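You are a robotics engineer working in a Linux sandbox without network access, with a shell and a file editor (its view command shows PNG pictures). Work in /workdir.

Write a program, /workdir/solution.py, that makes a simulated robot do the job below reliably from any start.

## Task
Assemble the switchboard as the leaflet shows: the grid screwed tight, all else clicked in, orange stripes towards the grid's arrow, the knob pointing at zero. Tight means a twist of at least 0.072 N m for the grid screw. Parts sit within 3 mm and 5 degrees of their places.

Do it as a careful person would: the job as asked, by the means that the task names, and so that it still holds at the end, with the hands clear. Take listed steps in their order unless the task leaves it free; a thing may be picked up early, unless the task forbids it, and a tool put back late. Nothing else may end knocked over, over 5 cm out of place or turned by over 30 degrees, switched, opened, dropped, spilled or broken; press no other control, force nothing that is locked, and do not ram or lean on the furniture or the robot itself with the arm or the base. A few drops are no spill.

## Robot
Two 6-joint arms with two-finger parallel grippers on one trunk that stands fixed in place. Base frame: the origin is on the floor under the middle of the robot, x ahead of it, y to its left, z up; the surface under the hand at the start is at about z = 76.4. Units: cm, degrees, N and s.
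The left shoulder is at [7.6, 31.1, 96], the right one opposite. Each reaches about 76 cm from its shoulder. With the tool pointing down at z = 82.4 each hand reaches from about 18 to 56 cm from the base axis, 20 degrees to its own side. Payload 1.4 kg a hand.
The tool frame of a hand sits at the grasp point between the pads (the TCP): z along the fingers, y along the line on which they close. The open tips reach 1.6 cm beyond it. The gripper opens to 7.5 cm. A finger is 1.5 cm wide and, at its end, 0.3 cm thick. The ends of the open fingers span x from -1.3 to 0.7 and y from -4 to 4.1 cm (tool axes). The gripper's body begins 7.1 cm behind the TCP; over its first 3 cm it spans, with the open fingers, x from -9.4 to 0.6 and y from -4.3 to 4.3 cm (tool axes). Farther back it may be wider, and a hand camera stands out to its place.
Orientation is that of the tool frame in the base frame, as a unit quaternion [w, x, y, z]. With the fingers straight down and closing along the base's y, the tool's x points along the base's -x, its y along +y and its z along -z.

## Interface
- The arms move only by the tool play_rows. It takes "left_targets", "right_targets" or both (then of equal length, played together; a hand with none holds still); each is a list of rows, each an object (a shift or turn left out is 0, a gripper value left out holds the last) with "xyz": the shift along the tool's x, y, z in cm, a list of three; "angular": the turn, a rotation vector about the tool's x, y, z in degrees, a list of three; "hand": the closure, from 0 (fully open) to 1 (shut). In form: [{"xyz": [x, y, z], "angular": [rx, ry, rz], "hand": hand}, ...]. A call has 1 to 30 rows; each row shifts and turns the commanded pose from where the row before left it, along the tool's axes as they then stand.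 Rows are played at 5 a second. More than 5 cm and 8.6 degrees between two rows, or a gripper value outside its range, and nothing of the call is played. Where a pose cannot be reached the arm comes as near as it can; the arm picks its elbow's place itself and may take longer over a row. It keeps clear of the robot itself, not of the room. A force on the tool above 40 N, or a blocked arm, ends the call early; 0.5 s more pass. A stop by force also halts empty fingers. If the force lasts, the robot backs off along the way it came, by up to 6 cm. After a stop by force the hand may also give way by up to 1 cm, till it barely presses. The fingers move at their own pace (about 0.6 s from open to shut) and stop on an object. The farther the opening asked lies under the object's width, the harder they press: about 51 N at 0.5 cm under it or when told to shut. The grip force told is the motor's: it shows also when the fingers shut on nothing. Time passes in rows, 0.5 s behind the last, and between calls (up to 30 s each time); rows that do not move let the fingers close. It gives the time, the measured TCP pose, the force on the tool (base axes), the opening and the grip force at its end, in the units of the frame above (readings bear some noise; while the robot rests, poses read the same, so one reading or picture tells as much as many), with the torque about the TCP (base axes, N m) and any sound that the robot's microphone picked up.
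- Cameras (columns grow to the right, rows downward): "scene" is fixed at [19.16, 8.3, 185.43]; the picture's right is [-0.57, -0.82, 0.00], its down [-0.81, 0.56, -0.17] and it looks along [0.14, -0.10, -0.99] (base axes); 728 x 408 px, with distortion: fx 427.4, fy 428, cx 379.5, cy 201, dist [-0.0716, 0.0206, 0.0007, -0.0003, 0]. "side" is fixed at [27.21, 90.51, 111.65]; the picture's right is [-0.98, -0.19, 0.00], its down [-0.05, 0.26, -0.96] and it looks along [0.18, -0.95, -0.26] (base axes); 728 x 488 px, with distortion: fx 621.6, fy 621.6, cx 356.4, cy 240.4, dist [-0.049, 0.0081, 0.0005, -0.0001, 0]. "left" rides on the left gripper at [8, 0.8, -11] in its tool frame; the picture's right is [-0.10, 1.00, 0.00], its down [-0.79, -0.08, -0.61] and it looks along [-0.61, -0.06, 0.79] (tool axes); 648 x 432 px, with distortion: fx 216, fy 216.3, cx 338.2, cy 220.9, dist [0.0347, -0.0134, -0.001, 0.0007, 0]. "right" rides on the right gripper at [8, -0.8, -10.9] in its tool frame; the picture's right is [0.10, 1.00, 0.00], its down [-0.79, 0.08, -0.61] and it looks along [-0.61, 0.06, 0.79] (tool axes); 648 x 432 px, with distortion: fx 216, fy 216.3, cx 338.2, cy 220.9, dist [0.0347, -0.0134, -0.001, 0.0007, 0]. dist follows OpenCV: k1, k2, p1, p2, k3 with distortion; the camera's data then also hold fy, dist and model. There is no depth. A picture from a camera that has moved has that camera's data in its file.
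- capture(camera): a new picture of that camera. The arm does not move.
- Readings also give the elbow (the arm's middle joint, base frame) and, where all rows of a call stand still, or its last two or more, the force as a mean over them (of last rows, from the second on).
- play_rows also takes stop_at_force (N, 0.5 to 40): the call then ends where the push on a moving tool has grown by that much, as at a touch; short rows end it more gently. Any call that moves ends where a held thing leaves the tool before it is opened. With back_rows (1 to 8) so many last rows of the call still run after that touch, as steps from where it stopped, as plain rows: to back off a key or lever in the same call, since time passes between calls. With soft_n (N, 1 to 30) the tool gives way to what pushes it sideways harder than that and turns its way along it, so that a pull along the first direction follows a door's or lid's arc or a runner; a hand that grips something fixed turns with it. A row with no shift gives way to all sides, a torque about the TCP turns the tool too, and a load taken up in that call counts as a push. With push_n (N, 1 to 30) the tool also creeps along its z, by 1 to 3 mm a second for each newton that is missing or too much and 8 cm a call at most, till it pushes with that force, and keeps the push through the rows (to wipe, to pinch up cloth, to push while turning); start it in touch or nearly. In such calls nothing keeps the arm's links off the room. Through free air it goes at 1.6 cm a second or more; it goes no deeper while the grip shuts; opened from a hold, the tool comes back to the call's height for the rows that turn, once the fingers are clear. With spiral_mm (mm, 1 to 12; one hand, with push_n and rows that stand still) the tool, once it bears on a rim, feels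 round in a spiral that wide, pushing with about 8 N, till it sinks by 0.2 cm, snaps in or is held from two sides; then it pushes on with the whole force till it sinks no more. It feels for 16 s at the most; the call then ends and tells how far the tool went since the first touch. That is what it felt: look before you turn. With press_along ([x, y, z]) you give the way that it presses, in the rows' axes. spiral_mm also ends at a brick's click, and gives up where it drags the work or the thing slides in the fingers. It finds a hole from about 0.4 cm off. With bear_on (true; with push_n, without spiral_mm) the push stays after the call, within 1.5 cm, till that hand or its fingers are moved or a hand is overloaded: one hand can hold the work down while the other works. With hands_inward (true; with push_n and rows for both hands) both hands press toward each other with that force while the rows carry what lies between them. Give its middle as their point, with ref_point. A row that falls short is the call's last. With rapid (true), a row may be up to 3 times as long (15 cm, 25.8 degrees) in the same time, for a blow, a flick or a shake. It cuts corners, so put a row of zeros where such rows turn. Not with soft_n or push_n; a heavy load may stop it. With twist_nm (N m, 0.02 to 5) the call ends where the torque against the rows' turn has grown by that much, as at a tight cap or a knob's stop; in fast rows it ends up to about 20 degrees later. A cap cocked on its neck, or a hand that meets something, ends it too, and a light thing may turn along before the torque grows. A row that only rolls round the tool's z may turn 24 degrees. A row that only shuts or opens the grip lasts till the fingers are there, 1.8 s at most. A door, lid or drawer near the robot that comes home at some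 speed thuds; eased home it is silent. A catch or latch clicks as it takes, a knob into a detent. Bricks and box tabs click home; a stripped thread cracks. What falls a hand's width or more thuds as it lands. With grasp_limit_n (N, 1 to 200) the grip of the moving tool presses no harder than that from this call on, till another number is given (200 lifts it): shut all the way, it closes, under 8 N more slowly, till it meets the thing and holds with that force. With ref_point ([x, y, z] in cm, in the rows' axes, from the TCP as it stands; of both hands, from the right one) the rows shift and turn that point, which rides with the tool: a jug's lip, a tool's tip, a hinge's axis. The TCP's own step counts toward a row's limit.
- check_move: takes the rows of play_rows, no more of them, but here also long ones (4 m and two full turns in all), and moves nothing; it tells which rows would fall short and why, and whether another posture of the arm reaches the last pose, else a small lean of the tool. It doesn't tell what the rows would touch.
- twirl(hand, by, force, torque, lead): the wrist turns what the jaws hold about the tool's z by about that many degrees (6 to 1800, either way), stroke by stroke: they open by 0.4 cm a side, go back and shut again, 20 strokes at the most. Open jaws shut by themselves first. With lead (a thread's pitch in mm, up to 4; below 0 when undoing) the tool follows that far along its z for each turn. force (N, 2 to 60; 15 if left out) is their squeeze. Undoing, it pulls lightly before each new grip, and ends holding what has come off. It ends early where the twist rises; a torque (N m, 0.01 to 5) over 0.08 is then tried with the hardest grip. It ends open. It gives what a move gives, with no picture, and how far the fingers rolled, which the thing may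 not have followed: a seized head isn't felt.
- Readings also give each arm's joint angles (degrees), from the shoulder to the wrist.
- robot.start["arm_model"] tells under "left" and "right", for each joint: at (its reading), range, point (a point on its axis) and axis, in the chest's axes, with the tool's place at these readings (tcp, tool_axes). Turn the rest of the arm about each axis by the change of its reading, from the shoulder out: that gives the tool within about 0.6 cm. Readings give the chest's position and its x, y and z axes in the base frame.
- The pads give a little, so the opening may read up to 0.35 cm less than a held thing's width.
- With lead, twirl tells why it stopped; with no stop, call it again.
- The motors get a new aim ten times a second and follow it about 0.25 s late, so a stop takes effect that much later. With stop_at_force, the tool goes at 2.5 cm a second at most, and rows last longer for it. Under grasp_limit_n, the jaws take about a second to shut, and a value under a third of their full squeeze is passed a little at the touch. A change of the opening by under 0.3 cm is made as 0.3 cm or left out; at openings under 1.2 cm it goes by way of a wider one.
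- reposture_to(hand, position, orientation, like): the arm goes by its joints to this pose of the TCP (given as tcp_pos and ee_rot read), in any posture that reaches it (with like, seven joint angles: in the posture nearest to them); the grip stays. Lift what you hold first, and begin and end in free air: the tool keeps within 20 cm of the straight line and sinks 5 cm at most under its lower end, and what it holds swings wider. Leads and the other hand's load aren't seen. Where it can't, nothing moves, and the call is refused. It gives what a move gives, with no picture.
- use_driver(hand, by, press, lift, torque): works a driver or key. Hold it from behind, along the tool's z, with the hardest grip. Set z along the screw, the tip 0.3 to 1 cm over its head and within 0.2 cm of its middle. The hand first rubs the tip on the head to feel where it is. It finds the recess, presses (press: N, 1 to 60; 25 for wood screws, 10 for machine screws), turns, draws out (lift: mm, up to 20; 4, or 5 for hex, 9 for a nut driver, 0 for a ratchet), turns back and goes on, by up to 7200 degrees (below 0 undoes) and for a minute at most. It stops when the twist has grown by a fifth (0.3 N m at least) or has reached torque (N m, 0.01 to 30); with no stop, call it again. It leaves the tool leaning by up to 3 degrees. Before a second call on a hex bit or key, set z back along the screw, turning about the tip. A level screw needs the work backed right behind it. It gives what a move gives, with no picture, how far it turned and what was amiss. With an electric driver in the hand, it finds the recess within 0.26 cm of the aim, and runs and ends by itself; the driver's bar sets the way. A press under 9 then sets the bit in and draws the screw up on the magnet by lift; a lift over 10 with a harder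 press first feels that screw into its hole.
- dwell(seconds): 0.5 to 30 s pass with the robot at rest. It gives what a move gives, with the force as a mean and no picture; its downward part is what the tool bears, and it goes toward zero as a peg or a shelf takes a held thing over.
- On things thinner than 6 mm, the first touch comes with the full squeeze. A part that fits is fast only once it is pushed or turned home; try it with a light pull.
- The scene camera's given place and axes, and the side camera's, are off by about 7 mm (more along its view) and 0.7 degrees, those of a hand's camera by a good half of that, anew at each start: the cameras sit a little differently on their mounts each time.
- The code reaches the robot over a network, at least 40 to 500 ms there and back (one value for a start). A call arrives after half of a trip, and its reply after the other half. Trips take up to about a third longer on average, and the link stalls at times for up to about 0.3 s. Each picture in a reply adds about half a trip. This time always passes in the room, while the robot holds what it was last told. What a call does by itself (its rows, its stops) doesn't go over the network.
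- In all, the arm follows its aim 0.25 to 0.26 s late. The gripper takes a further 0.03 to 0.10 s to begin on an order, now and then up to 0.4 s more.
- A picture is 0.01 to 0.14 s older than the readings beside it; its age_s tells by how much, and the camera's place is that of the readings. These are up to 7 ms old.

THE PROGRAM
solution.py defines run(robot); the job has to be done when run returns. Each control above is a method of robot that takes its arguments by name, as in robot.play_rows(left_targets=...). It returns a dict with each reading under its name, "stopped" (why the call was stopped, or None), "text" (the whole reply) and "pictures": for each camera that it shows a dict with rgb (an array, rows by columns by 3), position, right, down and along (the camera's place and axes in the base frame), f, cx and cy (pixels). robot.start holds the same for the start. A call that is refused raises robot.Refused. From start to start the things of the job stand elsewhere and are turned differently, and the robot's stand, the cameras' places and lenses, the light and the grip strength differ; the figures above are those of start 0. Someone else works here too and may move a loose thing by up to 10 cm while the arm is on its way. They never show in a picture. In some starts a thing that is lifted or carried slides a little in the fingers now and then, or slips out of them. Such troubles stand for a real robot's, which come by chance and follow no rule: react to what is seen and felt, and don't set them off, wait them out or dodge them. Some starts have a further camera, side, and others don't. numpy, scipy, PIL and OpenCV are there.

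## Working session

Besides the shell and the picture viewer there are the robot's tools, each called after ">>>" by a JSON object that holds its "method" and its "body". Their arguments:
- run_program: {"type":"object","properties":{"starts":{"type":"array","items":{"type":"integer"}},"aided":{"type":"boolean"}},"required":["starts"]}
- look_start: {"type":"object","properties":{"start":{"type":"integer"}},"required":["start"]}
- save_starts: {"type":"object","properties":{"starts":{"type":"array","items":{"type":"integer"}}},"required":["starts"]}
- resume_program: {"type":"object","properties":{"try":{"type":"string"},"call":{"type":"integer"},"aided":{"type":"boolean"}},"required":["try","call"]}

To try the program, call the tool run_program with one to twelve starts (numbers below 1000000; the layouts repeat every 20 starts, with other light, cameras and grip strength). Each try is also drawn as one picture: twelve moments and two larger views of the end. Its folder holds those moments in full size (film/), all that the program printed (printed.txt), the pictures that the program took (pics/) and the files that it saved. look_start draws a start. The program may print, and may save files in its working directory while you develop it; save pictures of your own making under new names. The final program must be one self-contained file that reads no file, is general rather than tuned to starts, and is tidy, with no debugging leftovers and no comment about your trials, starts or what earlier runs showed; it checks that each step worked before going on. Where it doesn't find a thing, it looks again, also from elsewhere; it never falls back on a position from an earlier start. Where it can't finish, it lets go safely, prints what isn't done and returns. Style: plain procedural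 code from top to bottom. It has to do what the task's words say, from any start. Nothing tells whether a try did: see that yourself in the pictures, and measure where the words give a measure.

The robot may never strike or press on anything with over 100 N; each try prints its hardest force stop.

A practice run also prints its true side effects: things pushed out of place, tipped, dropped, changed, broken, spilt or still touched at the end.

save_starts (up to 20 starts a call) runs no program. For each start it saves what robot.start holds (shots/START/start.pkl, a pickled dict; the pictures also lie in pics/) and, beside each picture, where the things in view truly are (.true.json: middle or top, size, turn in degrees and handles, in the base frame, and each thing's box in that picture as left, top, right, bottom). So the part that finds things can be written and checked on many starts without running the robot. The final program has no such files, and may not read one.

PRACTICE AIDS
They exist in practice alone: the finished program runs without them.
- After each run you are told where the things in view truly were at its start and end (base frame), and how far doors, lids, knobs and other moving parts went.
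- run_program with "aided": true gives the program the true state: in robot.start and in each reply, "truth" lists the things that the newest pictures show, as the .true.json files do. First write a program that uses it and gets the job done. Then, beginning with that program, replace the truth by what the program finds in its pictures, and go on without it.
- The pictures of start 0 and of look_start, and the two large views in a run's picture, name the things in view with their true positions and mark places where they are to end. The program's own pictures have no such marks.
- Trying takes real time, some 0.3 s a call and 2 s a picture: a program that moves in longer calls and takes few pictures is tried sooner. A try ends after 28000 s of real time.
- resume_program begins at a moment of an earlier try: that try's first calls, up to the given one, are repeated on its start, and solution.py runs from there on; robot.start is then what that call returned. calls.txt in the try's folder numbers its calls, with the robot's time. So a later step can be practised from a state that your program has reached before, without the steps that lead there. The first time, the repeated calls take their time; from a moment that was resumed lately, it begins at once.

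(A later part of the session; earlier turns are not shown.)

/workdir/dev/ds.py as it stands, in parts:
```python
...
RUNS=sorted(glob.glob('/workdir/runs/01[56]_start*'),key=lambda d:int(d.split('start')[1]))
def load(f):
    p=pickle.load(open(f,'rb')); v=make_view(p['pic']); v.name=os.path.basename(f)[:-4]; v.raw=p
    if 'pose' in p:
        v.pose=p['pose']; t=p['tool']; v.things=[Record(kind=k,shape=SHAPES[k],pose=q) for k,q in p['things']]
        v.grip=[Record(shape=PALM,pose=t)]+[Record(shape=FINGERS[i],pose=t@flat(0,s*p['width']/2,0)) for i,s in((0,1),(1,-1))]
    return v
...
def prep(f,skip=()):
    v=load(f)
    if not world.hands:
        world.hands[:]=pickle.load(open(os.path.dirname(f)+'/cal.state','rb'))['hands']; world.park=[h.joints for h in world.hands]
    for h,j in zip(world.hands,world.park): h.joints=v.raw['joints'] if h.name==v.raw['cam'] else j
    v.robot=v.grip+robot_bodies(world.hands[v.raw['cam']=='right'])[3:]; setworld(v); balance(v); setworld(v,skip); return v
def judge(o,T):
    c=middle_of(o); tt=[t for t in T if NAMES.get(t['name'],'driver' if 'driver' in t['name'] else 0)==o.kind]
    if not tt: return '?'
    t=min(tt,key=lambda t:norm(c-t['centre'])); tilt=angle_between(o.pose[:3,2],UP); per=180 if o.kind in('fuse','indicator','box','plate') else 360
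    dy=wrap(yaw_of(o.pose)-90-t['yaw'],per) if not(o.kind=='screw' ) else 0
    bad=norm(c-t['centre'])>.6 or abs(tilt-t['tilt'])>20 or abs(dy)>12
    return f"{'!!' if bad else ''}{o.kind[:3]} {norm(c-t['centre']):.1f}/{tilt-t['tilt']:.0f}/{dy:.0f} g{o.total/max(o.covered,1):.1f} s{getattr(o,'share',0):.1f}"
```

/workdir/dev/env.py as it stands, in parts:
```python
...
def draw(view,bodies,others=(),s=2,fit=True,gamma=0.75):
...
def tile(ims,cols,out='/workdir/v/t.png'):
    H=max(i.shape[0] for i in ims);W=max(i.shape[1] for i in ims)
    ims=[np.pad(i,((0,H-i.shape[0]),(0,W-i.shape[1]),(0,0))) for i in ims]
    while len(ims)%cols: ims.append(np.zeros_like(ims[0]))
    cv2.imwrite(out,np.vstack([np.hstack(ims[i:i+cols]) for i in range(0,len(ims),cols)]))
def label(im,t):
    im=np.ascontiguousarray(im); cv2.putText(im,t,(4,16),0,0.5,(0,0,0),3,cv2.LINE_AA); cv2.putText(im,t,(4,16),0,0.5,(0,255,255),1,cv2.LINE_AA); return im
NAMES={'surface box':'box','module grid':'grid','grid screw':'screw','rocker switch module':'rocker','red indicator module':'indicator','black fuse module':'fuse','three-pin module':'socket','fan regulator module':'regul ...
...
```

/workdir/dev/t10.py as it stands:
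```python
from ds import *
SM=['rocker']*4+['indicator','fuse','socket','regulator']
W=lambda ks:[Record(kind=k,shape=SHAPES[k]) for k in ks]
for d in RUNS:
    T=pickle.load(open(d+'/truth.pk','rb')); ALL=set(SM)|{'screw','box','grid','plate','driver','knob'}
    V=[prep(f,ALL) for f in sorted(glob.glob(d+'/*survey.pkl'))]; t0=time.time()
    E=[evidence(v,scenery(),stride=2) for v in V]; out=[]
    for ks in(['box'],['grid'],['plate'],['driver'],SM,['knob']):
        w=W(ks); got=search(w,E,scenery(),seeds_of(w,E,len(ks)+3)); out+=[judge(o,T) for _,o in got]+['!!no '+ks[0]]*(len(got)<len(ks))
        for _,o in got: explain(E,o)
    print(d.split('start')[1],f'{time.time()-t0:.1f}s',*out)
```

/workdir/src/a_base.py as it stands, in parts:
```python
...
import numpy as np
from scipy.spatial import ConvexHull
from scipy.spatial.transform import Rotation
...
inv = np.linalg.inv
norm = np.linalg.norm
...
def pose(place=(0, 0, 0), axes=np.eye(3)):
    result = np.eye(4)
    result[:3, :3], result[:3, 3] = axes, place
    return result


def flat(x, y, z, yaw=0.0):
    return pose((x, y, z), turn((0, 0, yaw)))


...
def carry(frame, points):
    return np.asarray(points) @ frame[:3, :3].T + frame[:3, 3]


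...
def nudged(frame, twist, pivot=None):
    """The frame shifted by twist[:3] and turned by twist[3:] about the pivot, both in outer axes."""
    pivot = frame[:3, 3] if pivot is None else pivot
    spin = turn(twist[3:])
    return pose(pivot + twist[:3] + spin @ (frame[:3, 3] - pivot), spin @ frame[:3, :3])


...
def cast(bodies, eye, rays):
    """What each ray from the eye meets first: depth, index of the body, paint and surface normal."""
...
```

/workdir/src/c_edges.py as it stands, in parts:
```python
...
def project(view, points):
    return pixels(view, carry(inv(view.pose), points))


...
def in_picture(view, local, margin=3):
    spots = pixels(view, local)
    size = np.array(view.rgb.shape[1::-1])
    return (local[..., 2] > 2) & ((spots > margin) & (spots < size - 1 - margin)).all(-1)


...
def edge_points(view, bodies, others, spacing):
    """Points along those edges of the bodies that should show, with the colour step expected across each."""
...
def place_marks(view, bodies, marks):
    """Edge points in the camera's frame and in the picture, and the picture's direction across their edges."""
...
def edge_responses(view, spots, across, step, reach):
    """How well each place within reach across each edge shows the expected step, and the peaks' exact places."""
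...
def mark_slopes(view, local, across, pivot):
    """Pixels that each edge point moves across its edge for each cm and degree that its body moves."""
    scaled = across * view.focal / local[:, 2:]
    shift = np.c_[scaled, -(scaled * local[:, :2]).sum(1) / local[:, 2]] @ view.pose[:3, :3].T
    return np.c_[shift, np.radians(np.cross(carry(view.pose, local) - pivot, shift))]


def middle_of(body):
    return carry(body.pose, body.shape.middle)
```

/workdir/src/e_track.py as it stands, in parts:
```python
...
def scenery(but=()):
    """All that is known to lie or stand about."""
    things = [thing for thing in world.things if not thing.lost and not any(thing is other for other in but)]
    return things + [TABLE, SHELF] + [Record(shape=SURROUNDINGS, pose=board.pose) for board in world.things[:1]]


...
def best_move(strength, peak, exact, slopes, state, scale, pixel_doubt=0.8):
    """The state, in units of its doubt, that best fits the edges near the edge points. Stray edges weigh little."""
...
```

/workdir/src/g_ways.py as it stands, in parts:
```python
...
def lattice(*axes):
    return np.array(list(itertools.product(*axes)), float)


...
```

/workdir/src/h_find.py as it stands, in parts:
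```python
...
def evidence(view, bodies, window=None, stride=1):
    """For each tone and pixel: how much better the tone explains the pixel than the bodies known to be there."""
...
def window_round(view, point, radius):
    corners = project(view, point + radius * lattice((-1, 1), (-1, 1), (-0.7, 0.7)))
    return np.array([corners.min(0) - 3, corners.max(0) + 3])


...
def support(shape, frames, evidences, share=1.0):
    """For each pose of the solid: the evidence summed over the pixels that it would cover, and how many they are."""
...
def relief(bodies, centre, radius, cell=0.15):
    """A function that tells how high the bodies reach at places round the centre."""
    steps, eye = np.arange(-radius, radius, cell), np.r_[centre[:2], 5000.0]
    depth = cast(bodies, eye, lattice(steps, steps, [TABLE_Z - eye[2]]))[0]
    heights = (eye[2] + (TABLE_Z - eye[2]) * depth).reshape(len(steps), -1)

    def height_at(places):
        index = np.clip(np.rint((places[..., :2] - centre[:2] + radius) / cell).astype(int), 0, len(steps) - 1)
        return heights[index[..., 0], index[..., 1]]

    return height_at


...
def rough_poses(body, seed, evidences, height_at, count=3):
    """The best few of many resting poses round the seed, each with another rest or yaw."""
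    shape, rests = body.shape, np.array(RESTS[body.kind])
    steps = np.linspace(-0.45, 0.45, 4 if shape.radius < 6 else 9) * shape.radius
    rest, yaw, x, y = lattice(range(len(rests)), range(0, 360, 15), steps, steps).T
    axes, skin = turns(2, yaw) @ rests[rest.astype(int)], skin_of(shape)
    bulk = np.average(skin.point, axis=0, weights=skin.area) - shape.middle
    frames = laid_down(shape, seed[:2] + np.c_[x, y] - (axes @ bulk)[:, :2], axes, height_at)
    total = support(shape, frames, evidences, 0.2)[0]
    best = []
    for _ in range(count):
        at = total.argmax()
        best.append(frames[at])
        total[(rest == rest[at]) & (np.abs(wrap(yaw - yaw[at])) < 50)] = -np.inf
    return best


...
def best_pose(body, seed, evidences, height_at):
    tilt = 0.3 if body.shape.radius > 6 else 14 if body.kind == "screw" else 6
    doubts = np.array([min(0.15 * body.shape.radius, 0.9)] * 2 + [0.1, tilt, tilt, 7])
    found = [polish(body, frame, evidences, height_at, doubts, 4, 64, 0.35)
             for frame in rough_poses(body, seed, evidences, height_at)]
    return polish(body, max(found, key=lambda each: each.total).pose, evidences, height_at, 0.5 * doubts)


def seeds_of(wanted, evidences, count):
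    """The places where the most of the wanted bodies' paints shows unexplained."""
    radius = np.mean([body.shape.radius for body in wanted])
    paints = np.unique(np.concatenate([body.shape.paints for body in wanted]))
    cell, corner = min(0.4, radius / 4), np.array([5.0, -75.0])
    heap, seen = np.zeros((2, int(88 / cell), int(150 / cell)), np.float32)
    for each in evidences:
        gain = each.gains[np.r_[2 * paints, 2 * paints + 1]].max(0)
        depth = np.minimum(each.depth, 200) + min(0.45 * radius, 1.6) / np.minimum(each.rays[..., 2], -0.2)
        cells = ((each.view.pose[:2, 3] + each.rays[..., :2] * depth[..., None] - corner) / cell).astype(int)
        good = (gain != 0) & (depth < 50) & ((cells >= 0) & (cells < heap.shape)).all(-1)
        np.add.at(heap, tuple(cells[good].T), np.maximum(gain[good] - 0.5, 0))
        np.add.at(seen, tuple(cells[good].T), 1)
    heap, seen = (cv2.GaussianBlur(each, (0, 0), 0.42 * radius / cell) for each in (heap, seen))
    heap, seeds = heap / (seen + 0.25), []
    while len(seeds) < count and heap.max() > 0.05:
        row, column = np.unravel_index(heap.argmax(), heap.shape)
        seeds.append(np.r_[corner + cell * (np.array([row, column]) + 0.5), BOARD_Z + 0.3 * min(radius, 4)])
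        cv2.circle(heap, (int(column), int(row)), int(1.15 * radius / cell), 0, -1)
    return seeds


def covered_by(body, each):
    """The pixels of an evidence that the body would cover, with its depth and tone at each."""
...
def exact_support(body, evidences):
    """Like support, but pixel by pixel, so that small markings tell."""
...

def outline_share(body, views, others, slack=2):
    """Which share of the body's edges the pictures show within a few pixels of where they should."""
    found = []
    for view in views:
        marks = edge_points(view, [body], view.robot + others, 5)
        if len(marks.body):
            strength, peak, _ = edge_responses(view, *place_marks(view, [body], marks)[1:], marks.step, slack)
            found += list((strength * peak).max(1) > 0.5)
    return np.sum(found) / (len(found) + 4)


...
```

View /workdir/v/t.png

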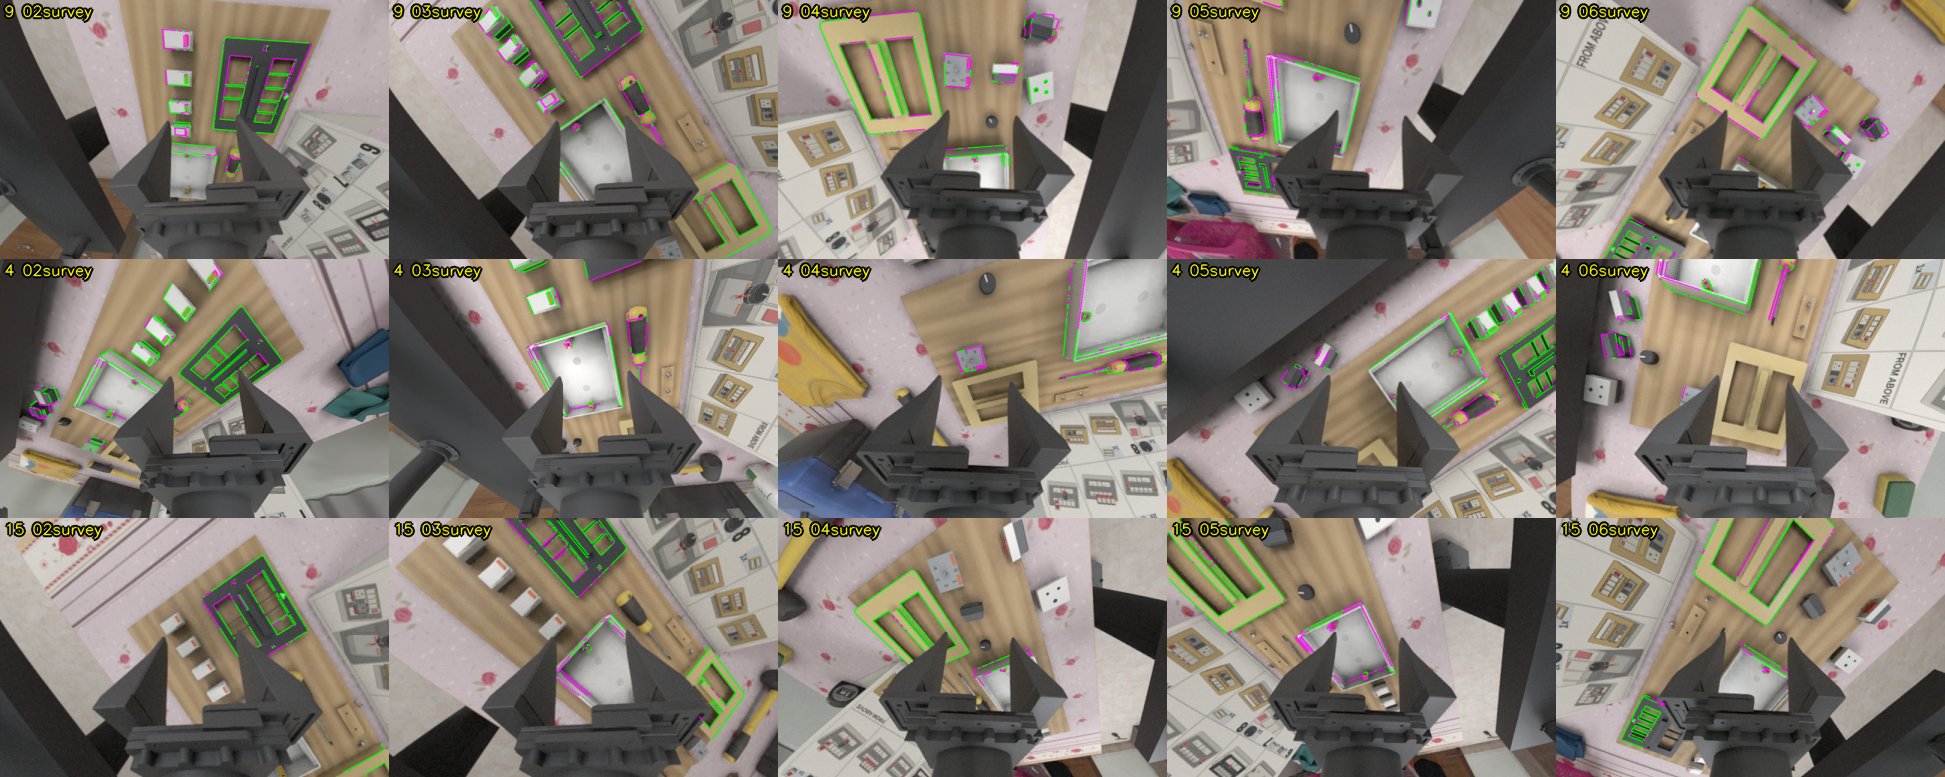

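```bash
cd /workdir && python3 - <<'EOF'
p='src/h_find.py'; s=open(p).read()
s=s.replace("steps = np.linspace(-0.45, 0.45, 4 if shape.radius < 6 else 9) * shape.radius","steps = shape.radius * (np.linspace(-0.45, 0.45, 4) if shape.radius < 6 else np.linspace(-0.7, 0.7, 12))")
s=s.replace("depth = cast(bodies, eye, lattice(steps","depth = cast([body for body in bodies if body is not SHELF], eye, lattice(steps")
s=s.replace("good = (gain != 0) & (depth < 50) & ((cells","good = (gain != 0) & (depth < 45) & ((cells")
a=s.index("def outline_share"); 
s=s[:a]+'''def fit_outline(body, views, others, doubts):
    """Refine a body's pose from its edges in pictures whose cameras' poses are known. Returns the share found."""
    start, pivot, root, state = body.pose, middle_of(body), np.diag(doubts), np.zeros(6)
    marks = [(view, edge_points(view, [body], view.robot + others, 4)) for view in views]
    marks, found = [(view, each) for view, each in marks if len(each.body)], []
    for reach in (4, 3, 2) if marks else ():
        measured = []
        for view, each in marks:
            local, spots, across = place_marks(view, [body], each)
            measured.append(edge_responses(view, spots, across, each.step, reach)
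                            + (mark_slopes(view, local, across, pivot) @ root,))
        state, _, found = best_move(*map(np.concatenate, zip(*measured)), state, reach / 3)
        body.pose = nudged(start, root @ state, pivot)
    return np.sum(found) / (len(found) + 3)


def pose_doubts(body):
    tilt = 0.3 if body.shape.radius > 6 else 7 if body.kind == "screw" else 3
    return np.array([0.2, 0.2, 0.08, tilt, tilt, max(tilt, 12 / body.shape.radius)])


def convincing(offer):
    return offer.share > 0.4 and offer.total > 0.25 * offer.covered + 3 * np.sqrt(offer.covered) + 5


def offers_at(seed, wanted, evidences, bodies):
    """The best pose near the seed for each of the wanted kinds, from the pictures that show the most there."""
    probe = Record(shape=SHAPES["knob"], pose=pose(seed))
    near = [each for each in evidences if in_picture(each.view, carry(inv(each.view.pose), seed), -20)]
    near = sorted(near, key=lambda each: -np.count_nonzero(each.gains[0].ravel()[covered_by(probe, each)[0]]))[:3]
    height_at = relief(bodies, seed, 2 + 1.8 * max(body.shape.radius for body in wanted), 0.2)
    offers = [best_pose(body, seed, near, height_at) for body in {body.kind: body for body in wanted}.values() if near]
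    for offer in offers:
        offer.share = fit_outline(offer, [each.view for each in near], bodies, pose_doubts(offer)) if offer.total > 0 else 0
    return [offer for offer in offers if convincing(offer)]


def search(wanted, evidences, bodies, seeds):
    """Where the wanted bodies lie, as pairs of a body and its find, shared out so as to have the most support."""
    sites = []
    for seed in seeds:
        for offer in offers_at(seed, wanted, evidences, bodies):
            same = [site for site in sites if norm(middle_of(site[0]) - middle_of(offer)) < 0.75 * offer.shape.radius]
            same[0].append(offer) if same else sites.append([offer])
        if sum(max(offer.share for offer in site) > 0.7 for site in sites) >= len(wanted):
            break
    best = [[max((offer for offer in site if offer.kind == body.kind), key=worth, default=None) for site in sites]
            for body in wanted]
    table = np.array([[worth(offer) for offer in row] for row in best]).reshape(len(wanted), -1)
    return [(wanted[a], best[a][b]) for a, b in zip(*linear_sum_assignment(-table)) if best[a][b] is not None]


def worth(offer):
    return 0 if offer is None else offer.total * offer.share


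LOOKALIKES = (("rocker", "indicator", "fuse"), ("socket", "regulator"))
VARIANTS = dict(grid=(180,), rocker=(180,), socket=(90, 180, 270), regulator=(90, 180, 270), knob=range(8, 360, 8))


def recognise(body, evidences, others):
    """Which of the kinds and turns that share the body's outline its markings show it to be."""
    views, offers = [each.view for each in evidences], []
    frames = [body.pose] + [nudged(body.pose, np.r_[0, 0, 0, 180 * body.pose[:3, 0]], middle_of(body))] * (body.kind == "knob")
    for kind in next((kinds for kinds in LOOKALIKES if body.kind in kinds), [body.kind]):
        for frame, yaw in itertools.product(frames, (0, *VARIANTS.get(kind, ()))):
            offers.append(Record(kind=kind, shape=SHAPES[kind], pose=frame @ flat(0, 0, 0, yaw)))
            if kind in LOOKALIKES[1]:
                fit_outline(offers[-1], views, others, pose_doubts(body))
            offers[-1].total = exact_support(offers[-1], evidences)[0]
    world.offers = offers
    return max(offers, key=lambda offer: offer.total)
'''
open(p,'w').write(s)
p='src/a_base.py'; s=open(p).read()
s=s.replace("from scipy.spatial import ConvexHull","from scipy.optimize import linear_sum_assignment\nfrom scipy.spatial import ConvexHull")
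open(p,'w').write(s)
EOF
cd dev && sed -i 's/len(ks)+3/len(ks)+7/' t10.py && python3 t10.py
cat > t14.py <<'EOF'
from ds import *
ims=[]
for d in RUNS:
    T=pickle.load(open(d+'/truth.pk','rb')); out=[]; t0=time.time()
    fs=sorted(f for f in glob.glob(d+'/*.pkl') if 'survey' not in f and 'scene' not in f)
    TT=[t for t in T if NAMES.get(t['name']) in('screw','fuse','indicator','socket','regulator','knob')]
    if len(fs)!=2*len(TT): print('skip',d); continue
    for t,a,b in zip(TT,fs[::2],fs[1::2]):
        k=NAMES[t['name']]
        if len(sys.argv)>1 and k not in sys.argv[1:]: continue
        V=[prep(f,{k}) for f in(a,b)]; c=np.array(t['centre'])+(.4,-.3,0); body=Record(kind=k,shape=SHAPES[k])
        E=[evidence(v,scenery(),window_round(v,c,body.shape.radius+2)) for v in V]
        got=search([body],E,scenery(),[c])
        if not got: out.append('!!no '+k); o=None
        else:
            o=got[0][1]; r=recognise(o,E,scenery()); tot=sorted([x.total for x in world.offers])[::-1]
            r.share=fit_outline(r,V,scenery(),pose_doubts(r)); r.covered=o.covered; out.append(judge(r,T)+(f' m{tot[0]-tot[1 if k!="knob" else 6]:.0f}' if len(tot)>1 else '')); o=r
        for v in V:
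            im=draw(v,[o],v.robot+scenery(),4) if o else cv2.resize(v.rgb[...,::-1].clip(0,255).astype('u1'),None,fx=4,fy=4,interpolation=cv2.INTER_CUBIC)
            R=int(body.shape.radius*14+8)*4; x,y=(project(v,np.array(t['centre']))*4).astype(int); im=np.pad(im,((R,R),(R,R),(0,0)))[max(y,0):y+2*R,max(x,0):x+2*R]
            ims.append(label(cv2.resize(im,(190,190),interpolation=cv2.INTER_AREA),d.split('start')[1]))
    print(d.split('start')[1],f'{time.time()-t0:.1f}s',*out,sep=' | ')
tile(ims,10)
EOF
python3 t14.py fuse indicator socket regulator knob
```

```text
0 18.3s box 0.1/0/0 g2.1 s0.9 gri 0.0/0/0 g1.7 s0.9 pla 0.0/0/0 g1.4 s0.9 !!no driver roc 0.1/1/-0 g1.8 s0.9 roc 0.0/1/0 g1.5 s0.9 roc 0.0/1/-0 g1.5 s0.9 roc 0.0/1/-0 g1.5 s0.7 !!ind 0.1/-2/-49 g1.2 s0.8 fus 0.1/2/1 g1.3 s0.8 !!soc 0.1/1/180 g1.9 s0.6 reg 0.1/1/-0 g1.8 s0.9 !!kno 0.0/171/-102 g1.0 s0.9
2 17.3s box 0.0/0/0 g1.8 s0.8 gri 0.0/0/0 g1.8 s0.9 pla 0.0/0/0 g1.3 s0.9 dri 0.3/-1/-3 g0.8 s0.5 roc 0.1/2/-0 g1.5 s0.9 roc 0.1/1/-1 g1.4 s0.9 roc 0.1/2/-1 g1.6 s0.9 roc 0.1/1/-0 g1.4 s0.7 !!ind 0.2/-3/47 g1.3 s0.8 fus 0.1/-3/-1 g1.5 s0.8 soc 0.1/0/0 g1.9 s1.0 !!reg 0.2/2/92 g1.4 s0.4 !!kno 0.1/175/-61 g1.3 s0.8
4 15.2s box 0.1/0/0 g2.1 s0.9 gri 0.1/0/0 g1.8 s0.9 pla 0.1/0/0 g1.0 s1.0 dri 0.5/-0/-3 g0.8 s0.4 roc 0.0/1/0 g1.7 s0.9 roc 0.0/1/0 g1.7 s0.9 roc 0.1/1/0 g1.8 s0.9 roc 0.1/0/0 g1.9 s0.7 ind 0.2/-6/-0 g1.6 s0.7 soc 0.1/0/0 g1.6 s0.9 reg 0.1/1/-0 g1.6 s0.9 !!no rocker !!kno 0.0/177/26 g1.2 s0.9
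5 13.3s box 0.0/0/-0 g1.8 s0.8 !!gri 0.0/0/-180 g1.8 s0.8 pla 0.0/0/-0 g1.3 s0.9 dri 0.3/-1/-2 g0.9 s0.4 roc 0.1/1/-0 g1.6 s0.9 roc 0.1/2/-0 g1.5 s0.9 roc 0.1/1/-0 g1.6 s0.9 roc 0.1/2/-0 g1.5 s0.9 ind 0.1/2/0 g1.3 s0.7 fus 0.1/1/1 g1.3 s0.8 soc 0.0/1/0 g1.9 s1.0 reg 0.1/1/0 g1.7 s0.9 !!kno 0.0/178/56 g1.1 s0.8
8 9.6s box 0.1/0/-0 g2.0 s0.8 !!gri 0.0/0/-180 g1.6 s0.8 pla 0.0/0/-0 g1.3 s1.0 dri 0.3/-1/-2 g0.8 s0.5 roc 0.1/2/-0 g1.5 s0.8 roc 0.1/1/-0 g1.5 s0.9 roc 0.1/2/-0 g1.5 s0.9 roc 0.1/1/-0 g1.5 s0.9 ind 0.2/-2/-0 g1.3 s0.8 fus 0.1/2/0 g1.1 s0.8 soc 0.1/-2/-0 g1.6 s0.8 reg 0.1/0/-1 g1.6 s0.8 !!no knob
9 12.7s box 0.1/0/0 g1.9 s0.9 gri 0.0/0/0 g1.7 s0.8 pla 0.0/0/0 g1.3 s0.9 !!no driver roc 0.1/2/-0 g1.5 s0.9 roc 0.0/1/-0 g1.6 s0.9 roc 0.1/1/-0 g1.7 s0.9 roc 0.1/1/-0 g1.5 s0.9 ind 0.2/-2/0 g1.5 s0.8 !!fus 0.5/5/79 g1.2 s0.5 soc 0.1/1/-1 g1.9 s0.8 reg 0.1/0/-0 g1.9 s0.9 !!kno 0.1/174/51 g1.4 s0.9
10 8.7s box 0.1/0/-0 g1.9 s0.8 !!gri 0.0/0/-180 g1.7 s0.8 pla 0.0/0/-0 g1.2 s1.0 dri 0.3/-1/-2 g0.9 s0.5 roc 0.1/2/-0 g1.5 s0.9 roc 0.1/1/-0 g1.6 s0.9 roc 0.1/1/-0 g1.3 s0.9 roc 0.1/2/-0 g1.3 s0.9 ind 0.1/-2/0 g1.0 s0.9 fus 0.1/2/5 g0.9 s0.9 !!soc 0.0/1/180 g1.4 s0.7 reg 0.1/1/-0 g1.4 s0.9 !!kno 0.1/169/74 g1.2 s0.9
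15 15.9s !!no box gri 0.0/0/-0 g1.7 s0.9 pla 0.0/0/0 g1.1 s0.9 !!no driver !!soc 0.1/1/179 g1.8 s0.5 reg 0.1/1/0 g1.8 s0.9 !!no rocker !!no knob
16 12.3s box 0.1/0/0 g2.1 s0.9 gri 0.0/0/0 g1.5 s0.9 pla 0.0/0/0 g1.2 s1.0 dri 0.3/-0/-2 g0.7 s0.5 roc 0.1/1/0 g1.7 s0.9 roc 0.1/0/-0 g1.6 s0.8 roc 0.1/0/0 g1.5 s0.8 roc 0.1/1/0 g1.6 s0.7 !!ind 0.1/-1/-80 g1.4 s0.7 fus 0.2/10/0 g1.3 s0.5 !!soc 0.1/1/180 g1.8 s0.6 reg 0.1/1/0 g1.5 s0.9 !!no knob
19 12.9s box 0.0/0/-0 g2.0 s0.8 gri 0.0/0/-0 g1.8 s0.8 pla 0.0/0/-0 g0.9 s1.0 !!no driver roc 0.1/1/-0 g1.3 s0.9 roc 0.1/1/-0 g1.5 s0.9 roc 0.0/1/-1 g1.2 s0.9 roc 0.0/2/-0 g1.5 s0.6 ind 0.1/-2/-1 g1.6 s0.5 fus 0.1/-1/1 g1.4 s0.8 !!soc 0.0/1/180 g1.6 s0.7 reg 0.1/1/1 g1.5 s0.9 !!no knob
0 | 3.9s | !!ind 0.2/-2/-49 g1.7 s0.8 m314 | fus 0.2/-1/-0 g1.8 s0.8 m5892 | soc 0.1/2/-0 g2.0 s0.8 m1284 | reg 0.0/2/-0 g2.0 s0.9 m2593 | kno 0.0/2/0 g1.6 s0.9 m145
2 | 3.6s | !!ind 0.1/3/46 g1.8 s0.9 m385 | fus 0.1/-0/-0 g1.9 s0.7 m6531 | soc 0.0/2/-0 g2.1 s1.0 m1675 | reg 0.1/1/1 g1.9 s0.8 m2871 | kno 0.1/1/1 g2.0 s0.8 m199
4 | 3.5s | ind 0.2/1/-0 g1.9 s0.8 m204 | fus 0.1/2/0 g2.1 s0.8 m7302 | !!no socket | !!no regulator | kno 0.0/2/-0 g1.7 s1.0 m180
5 | 3.8s | ind 0.1/2/-0 g1.6 s0.6 m1126 | !!no fuse | soc 0.0/1/-0 g2.3 s1.0 m1741 | reg 0.1/2/-0 g2.0 s0.9 m3033 | kno 0.0/0/0 g2.0 s0.9 m241
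8 | 3.5s | ind 0.1/2/0 g1.8 s0.9 m629 | fus 0.2/6/0 g1.8 s0.7 m7056 | !!soc 1.8/-9/7 g1.9 s0.8 m985 | reg 0.0/2/-0 g2.0 s1.0 m2632 | kno 0.0/1/-1 g1.5 s0.9 m151
9 | 3.3s | ind 0.1/-1/-0 g1.9 s0.7 m690 | !!fus 0.1/-1/77 g1.8 s0.7 m5437 | !!no socket | reg 0.0/2/0 g2.0 s0.9 m2788 | kno 0.0/1/-1 g1.7 s0.9 m186
10 | 3.7s | ind 0.3/3/0 g1.3 s0.8 m569 | fus 0.1/-0/4 g1.7 s0.8 m6582 | soc 0.1/1/-0 g2.2 s1.0 m1690 | reg 0.1/3/0 g2.1 s0.8 m3599 | kno 0.1/3/0 g1.6 s0.8 m122
15 | 3.8s | ind 0.1/0/-0 g1.7 s0.9 m260 | fus 0.0/1/-0 g1.8 s0.7 m6925 | soc 0.1/2/-0 g2.2 s0.9 m1607 | reg 0.0/2/1 g2.0 s0.9 m2848 | kno 0.0/11/-11 g1.7 s0.6 m200
16 | 3.9s | !!ind 0.2/4/-80 g1.3 s0.5 m576 | !!no fuse | soc 0.0/1/0 g2.1 s1.0 m1390 | reg 0.0/2/0 g2.0 s1.0 m2943 | kno 0.1/3/1 g1.6 s0.9 m186
19 | 3.7s | !!roc 46.8/179/80 g1.9 s0.6 m0 | fus 0.1/-1/0 g1.8 s0.8 m6848 | soc 0.0/2/0 g2.2 s0.9 m1608 | reg 0.1/1/1 g1.8 s0.9 m2400 | kno 0.0/1/-3 g1.7 s0.9 m120
```

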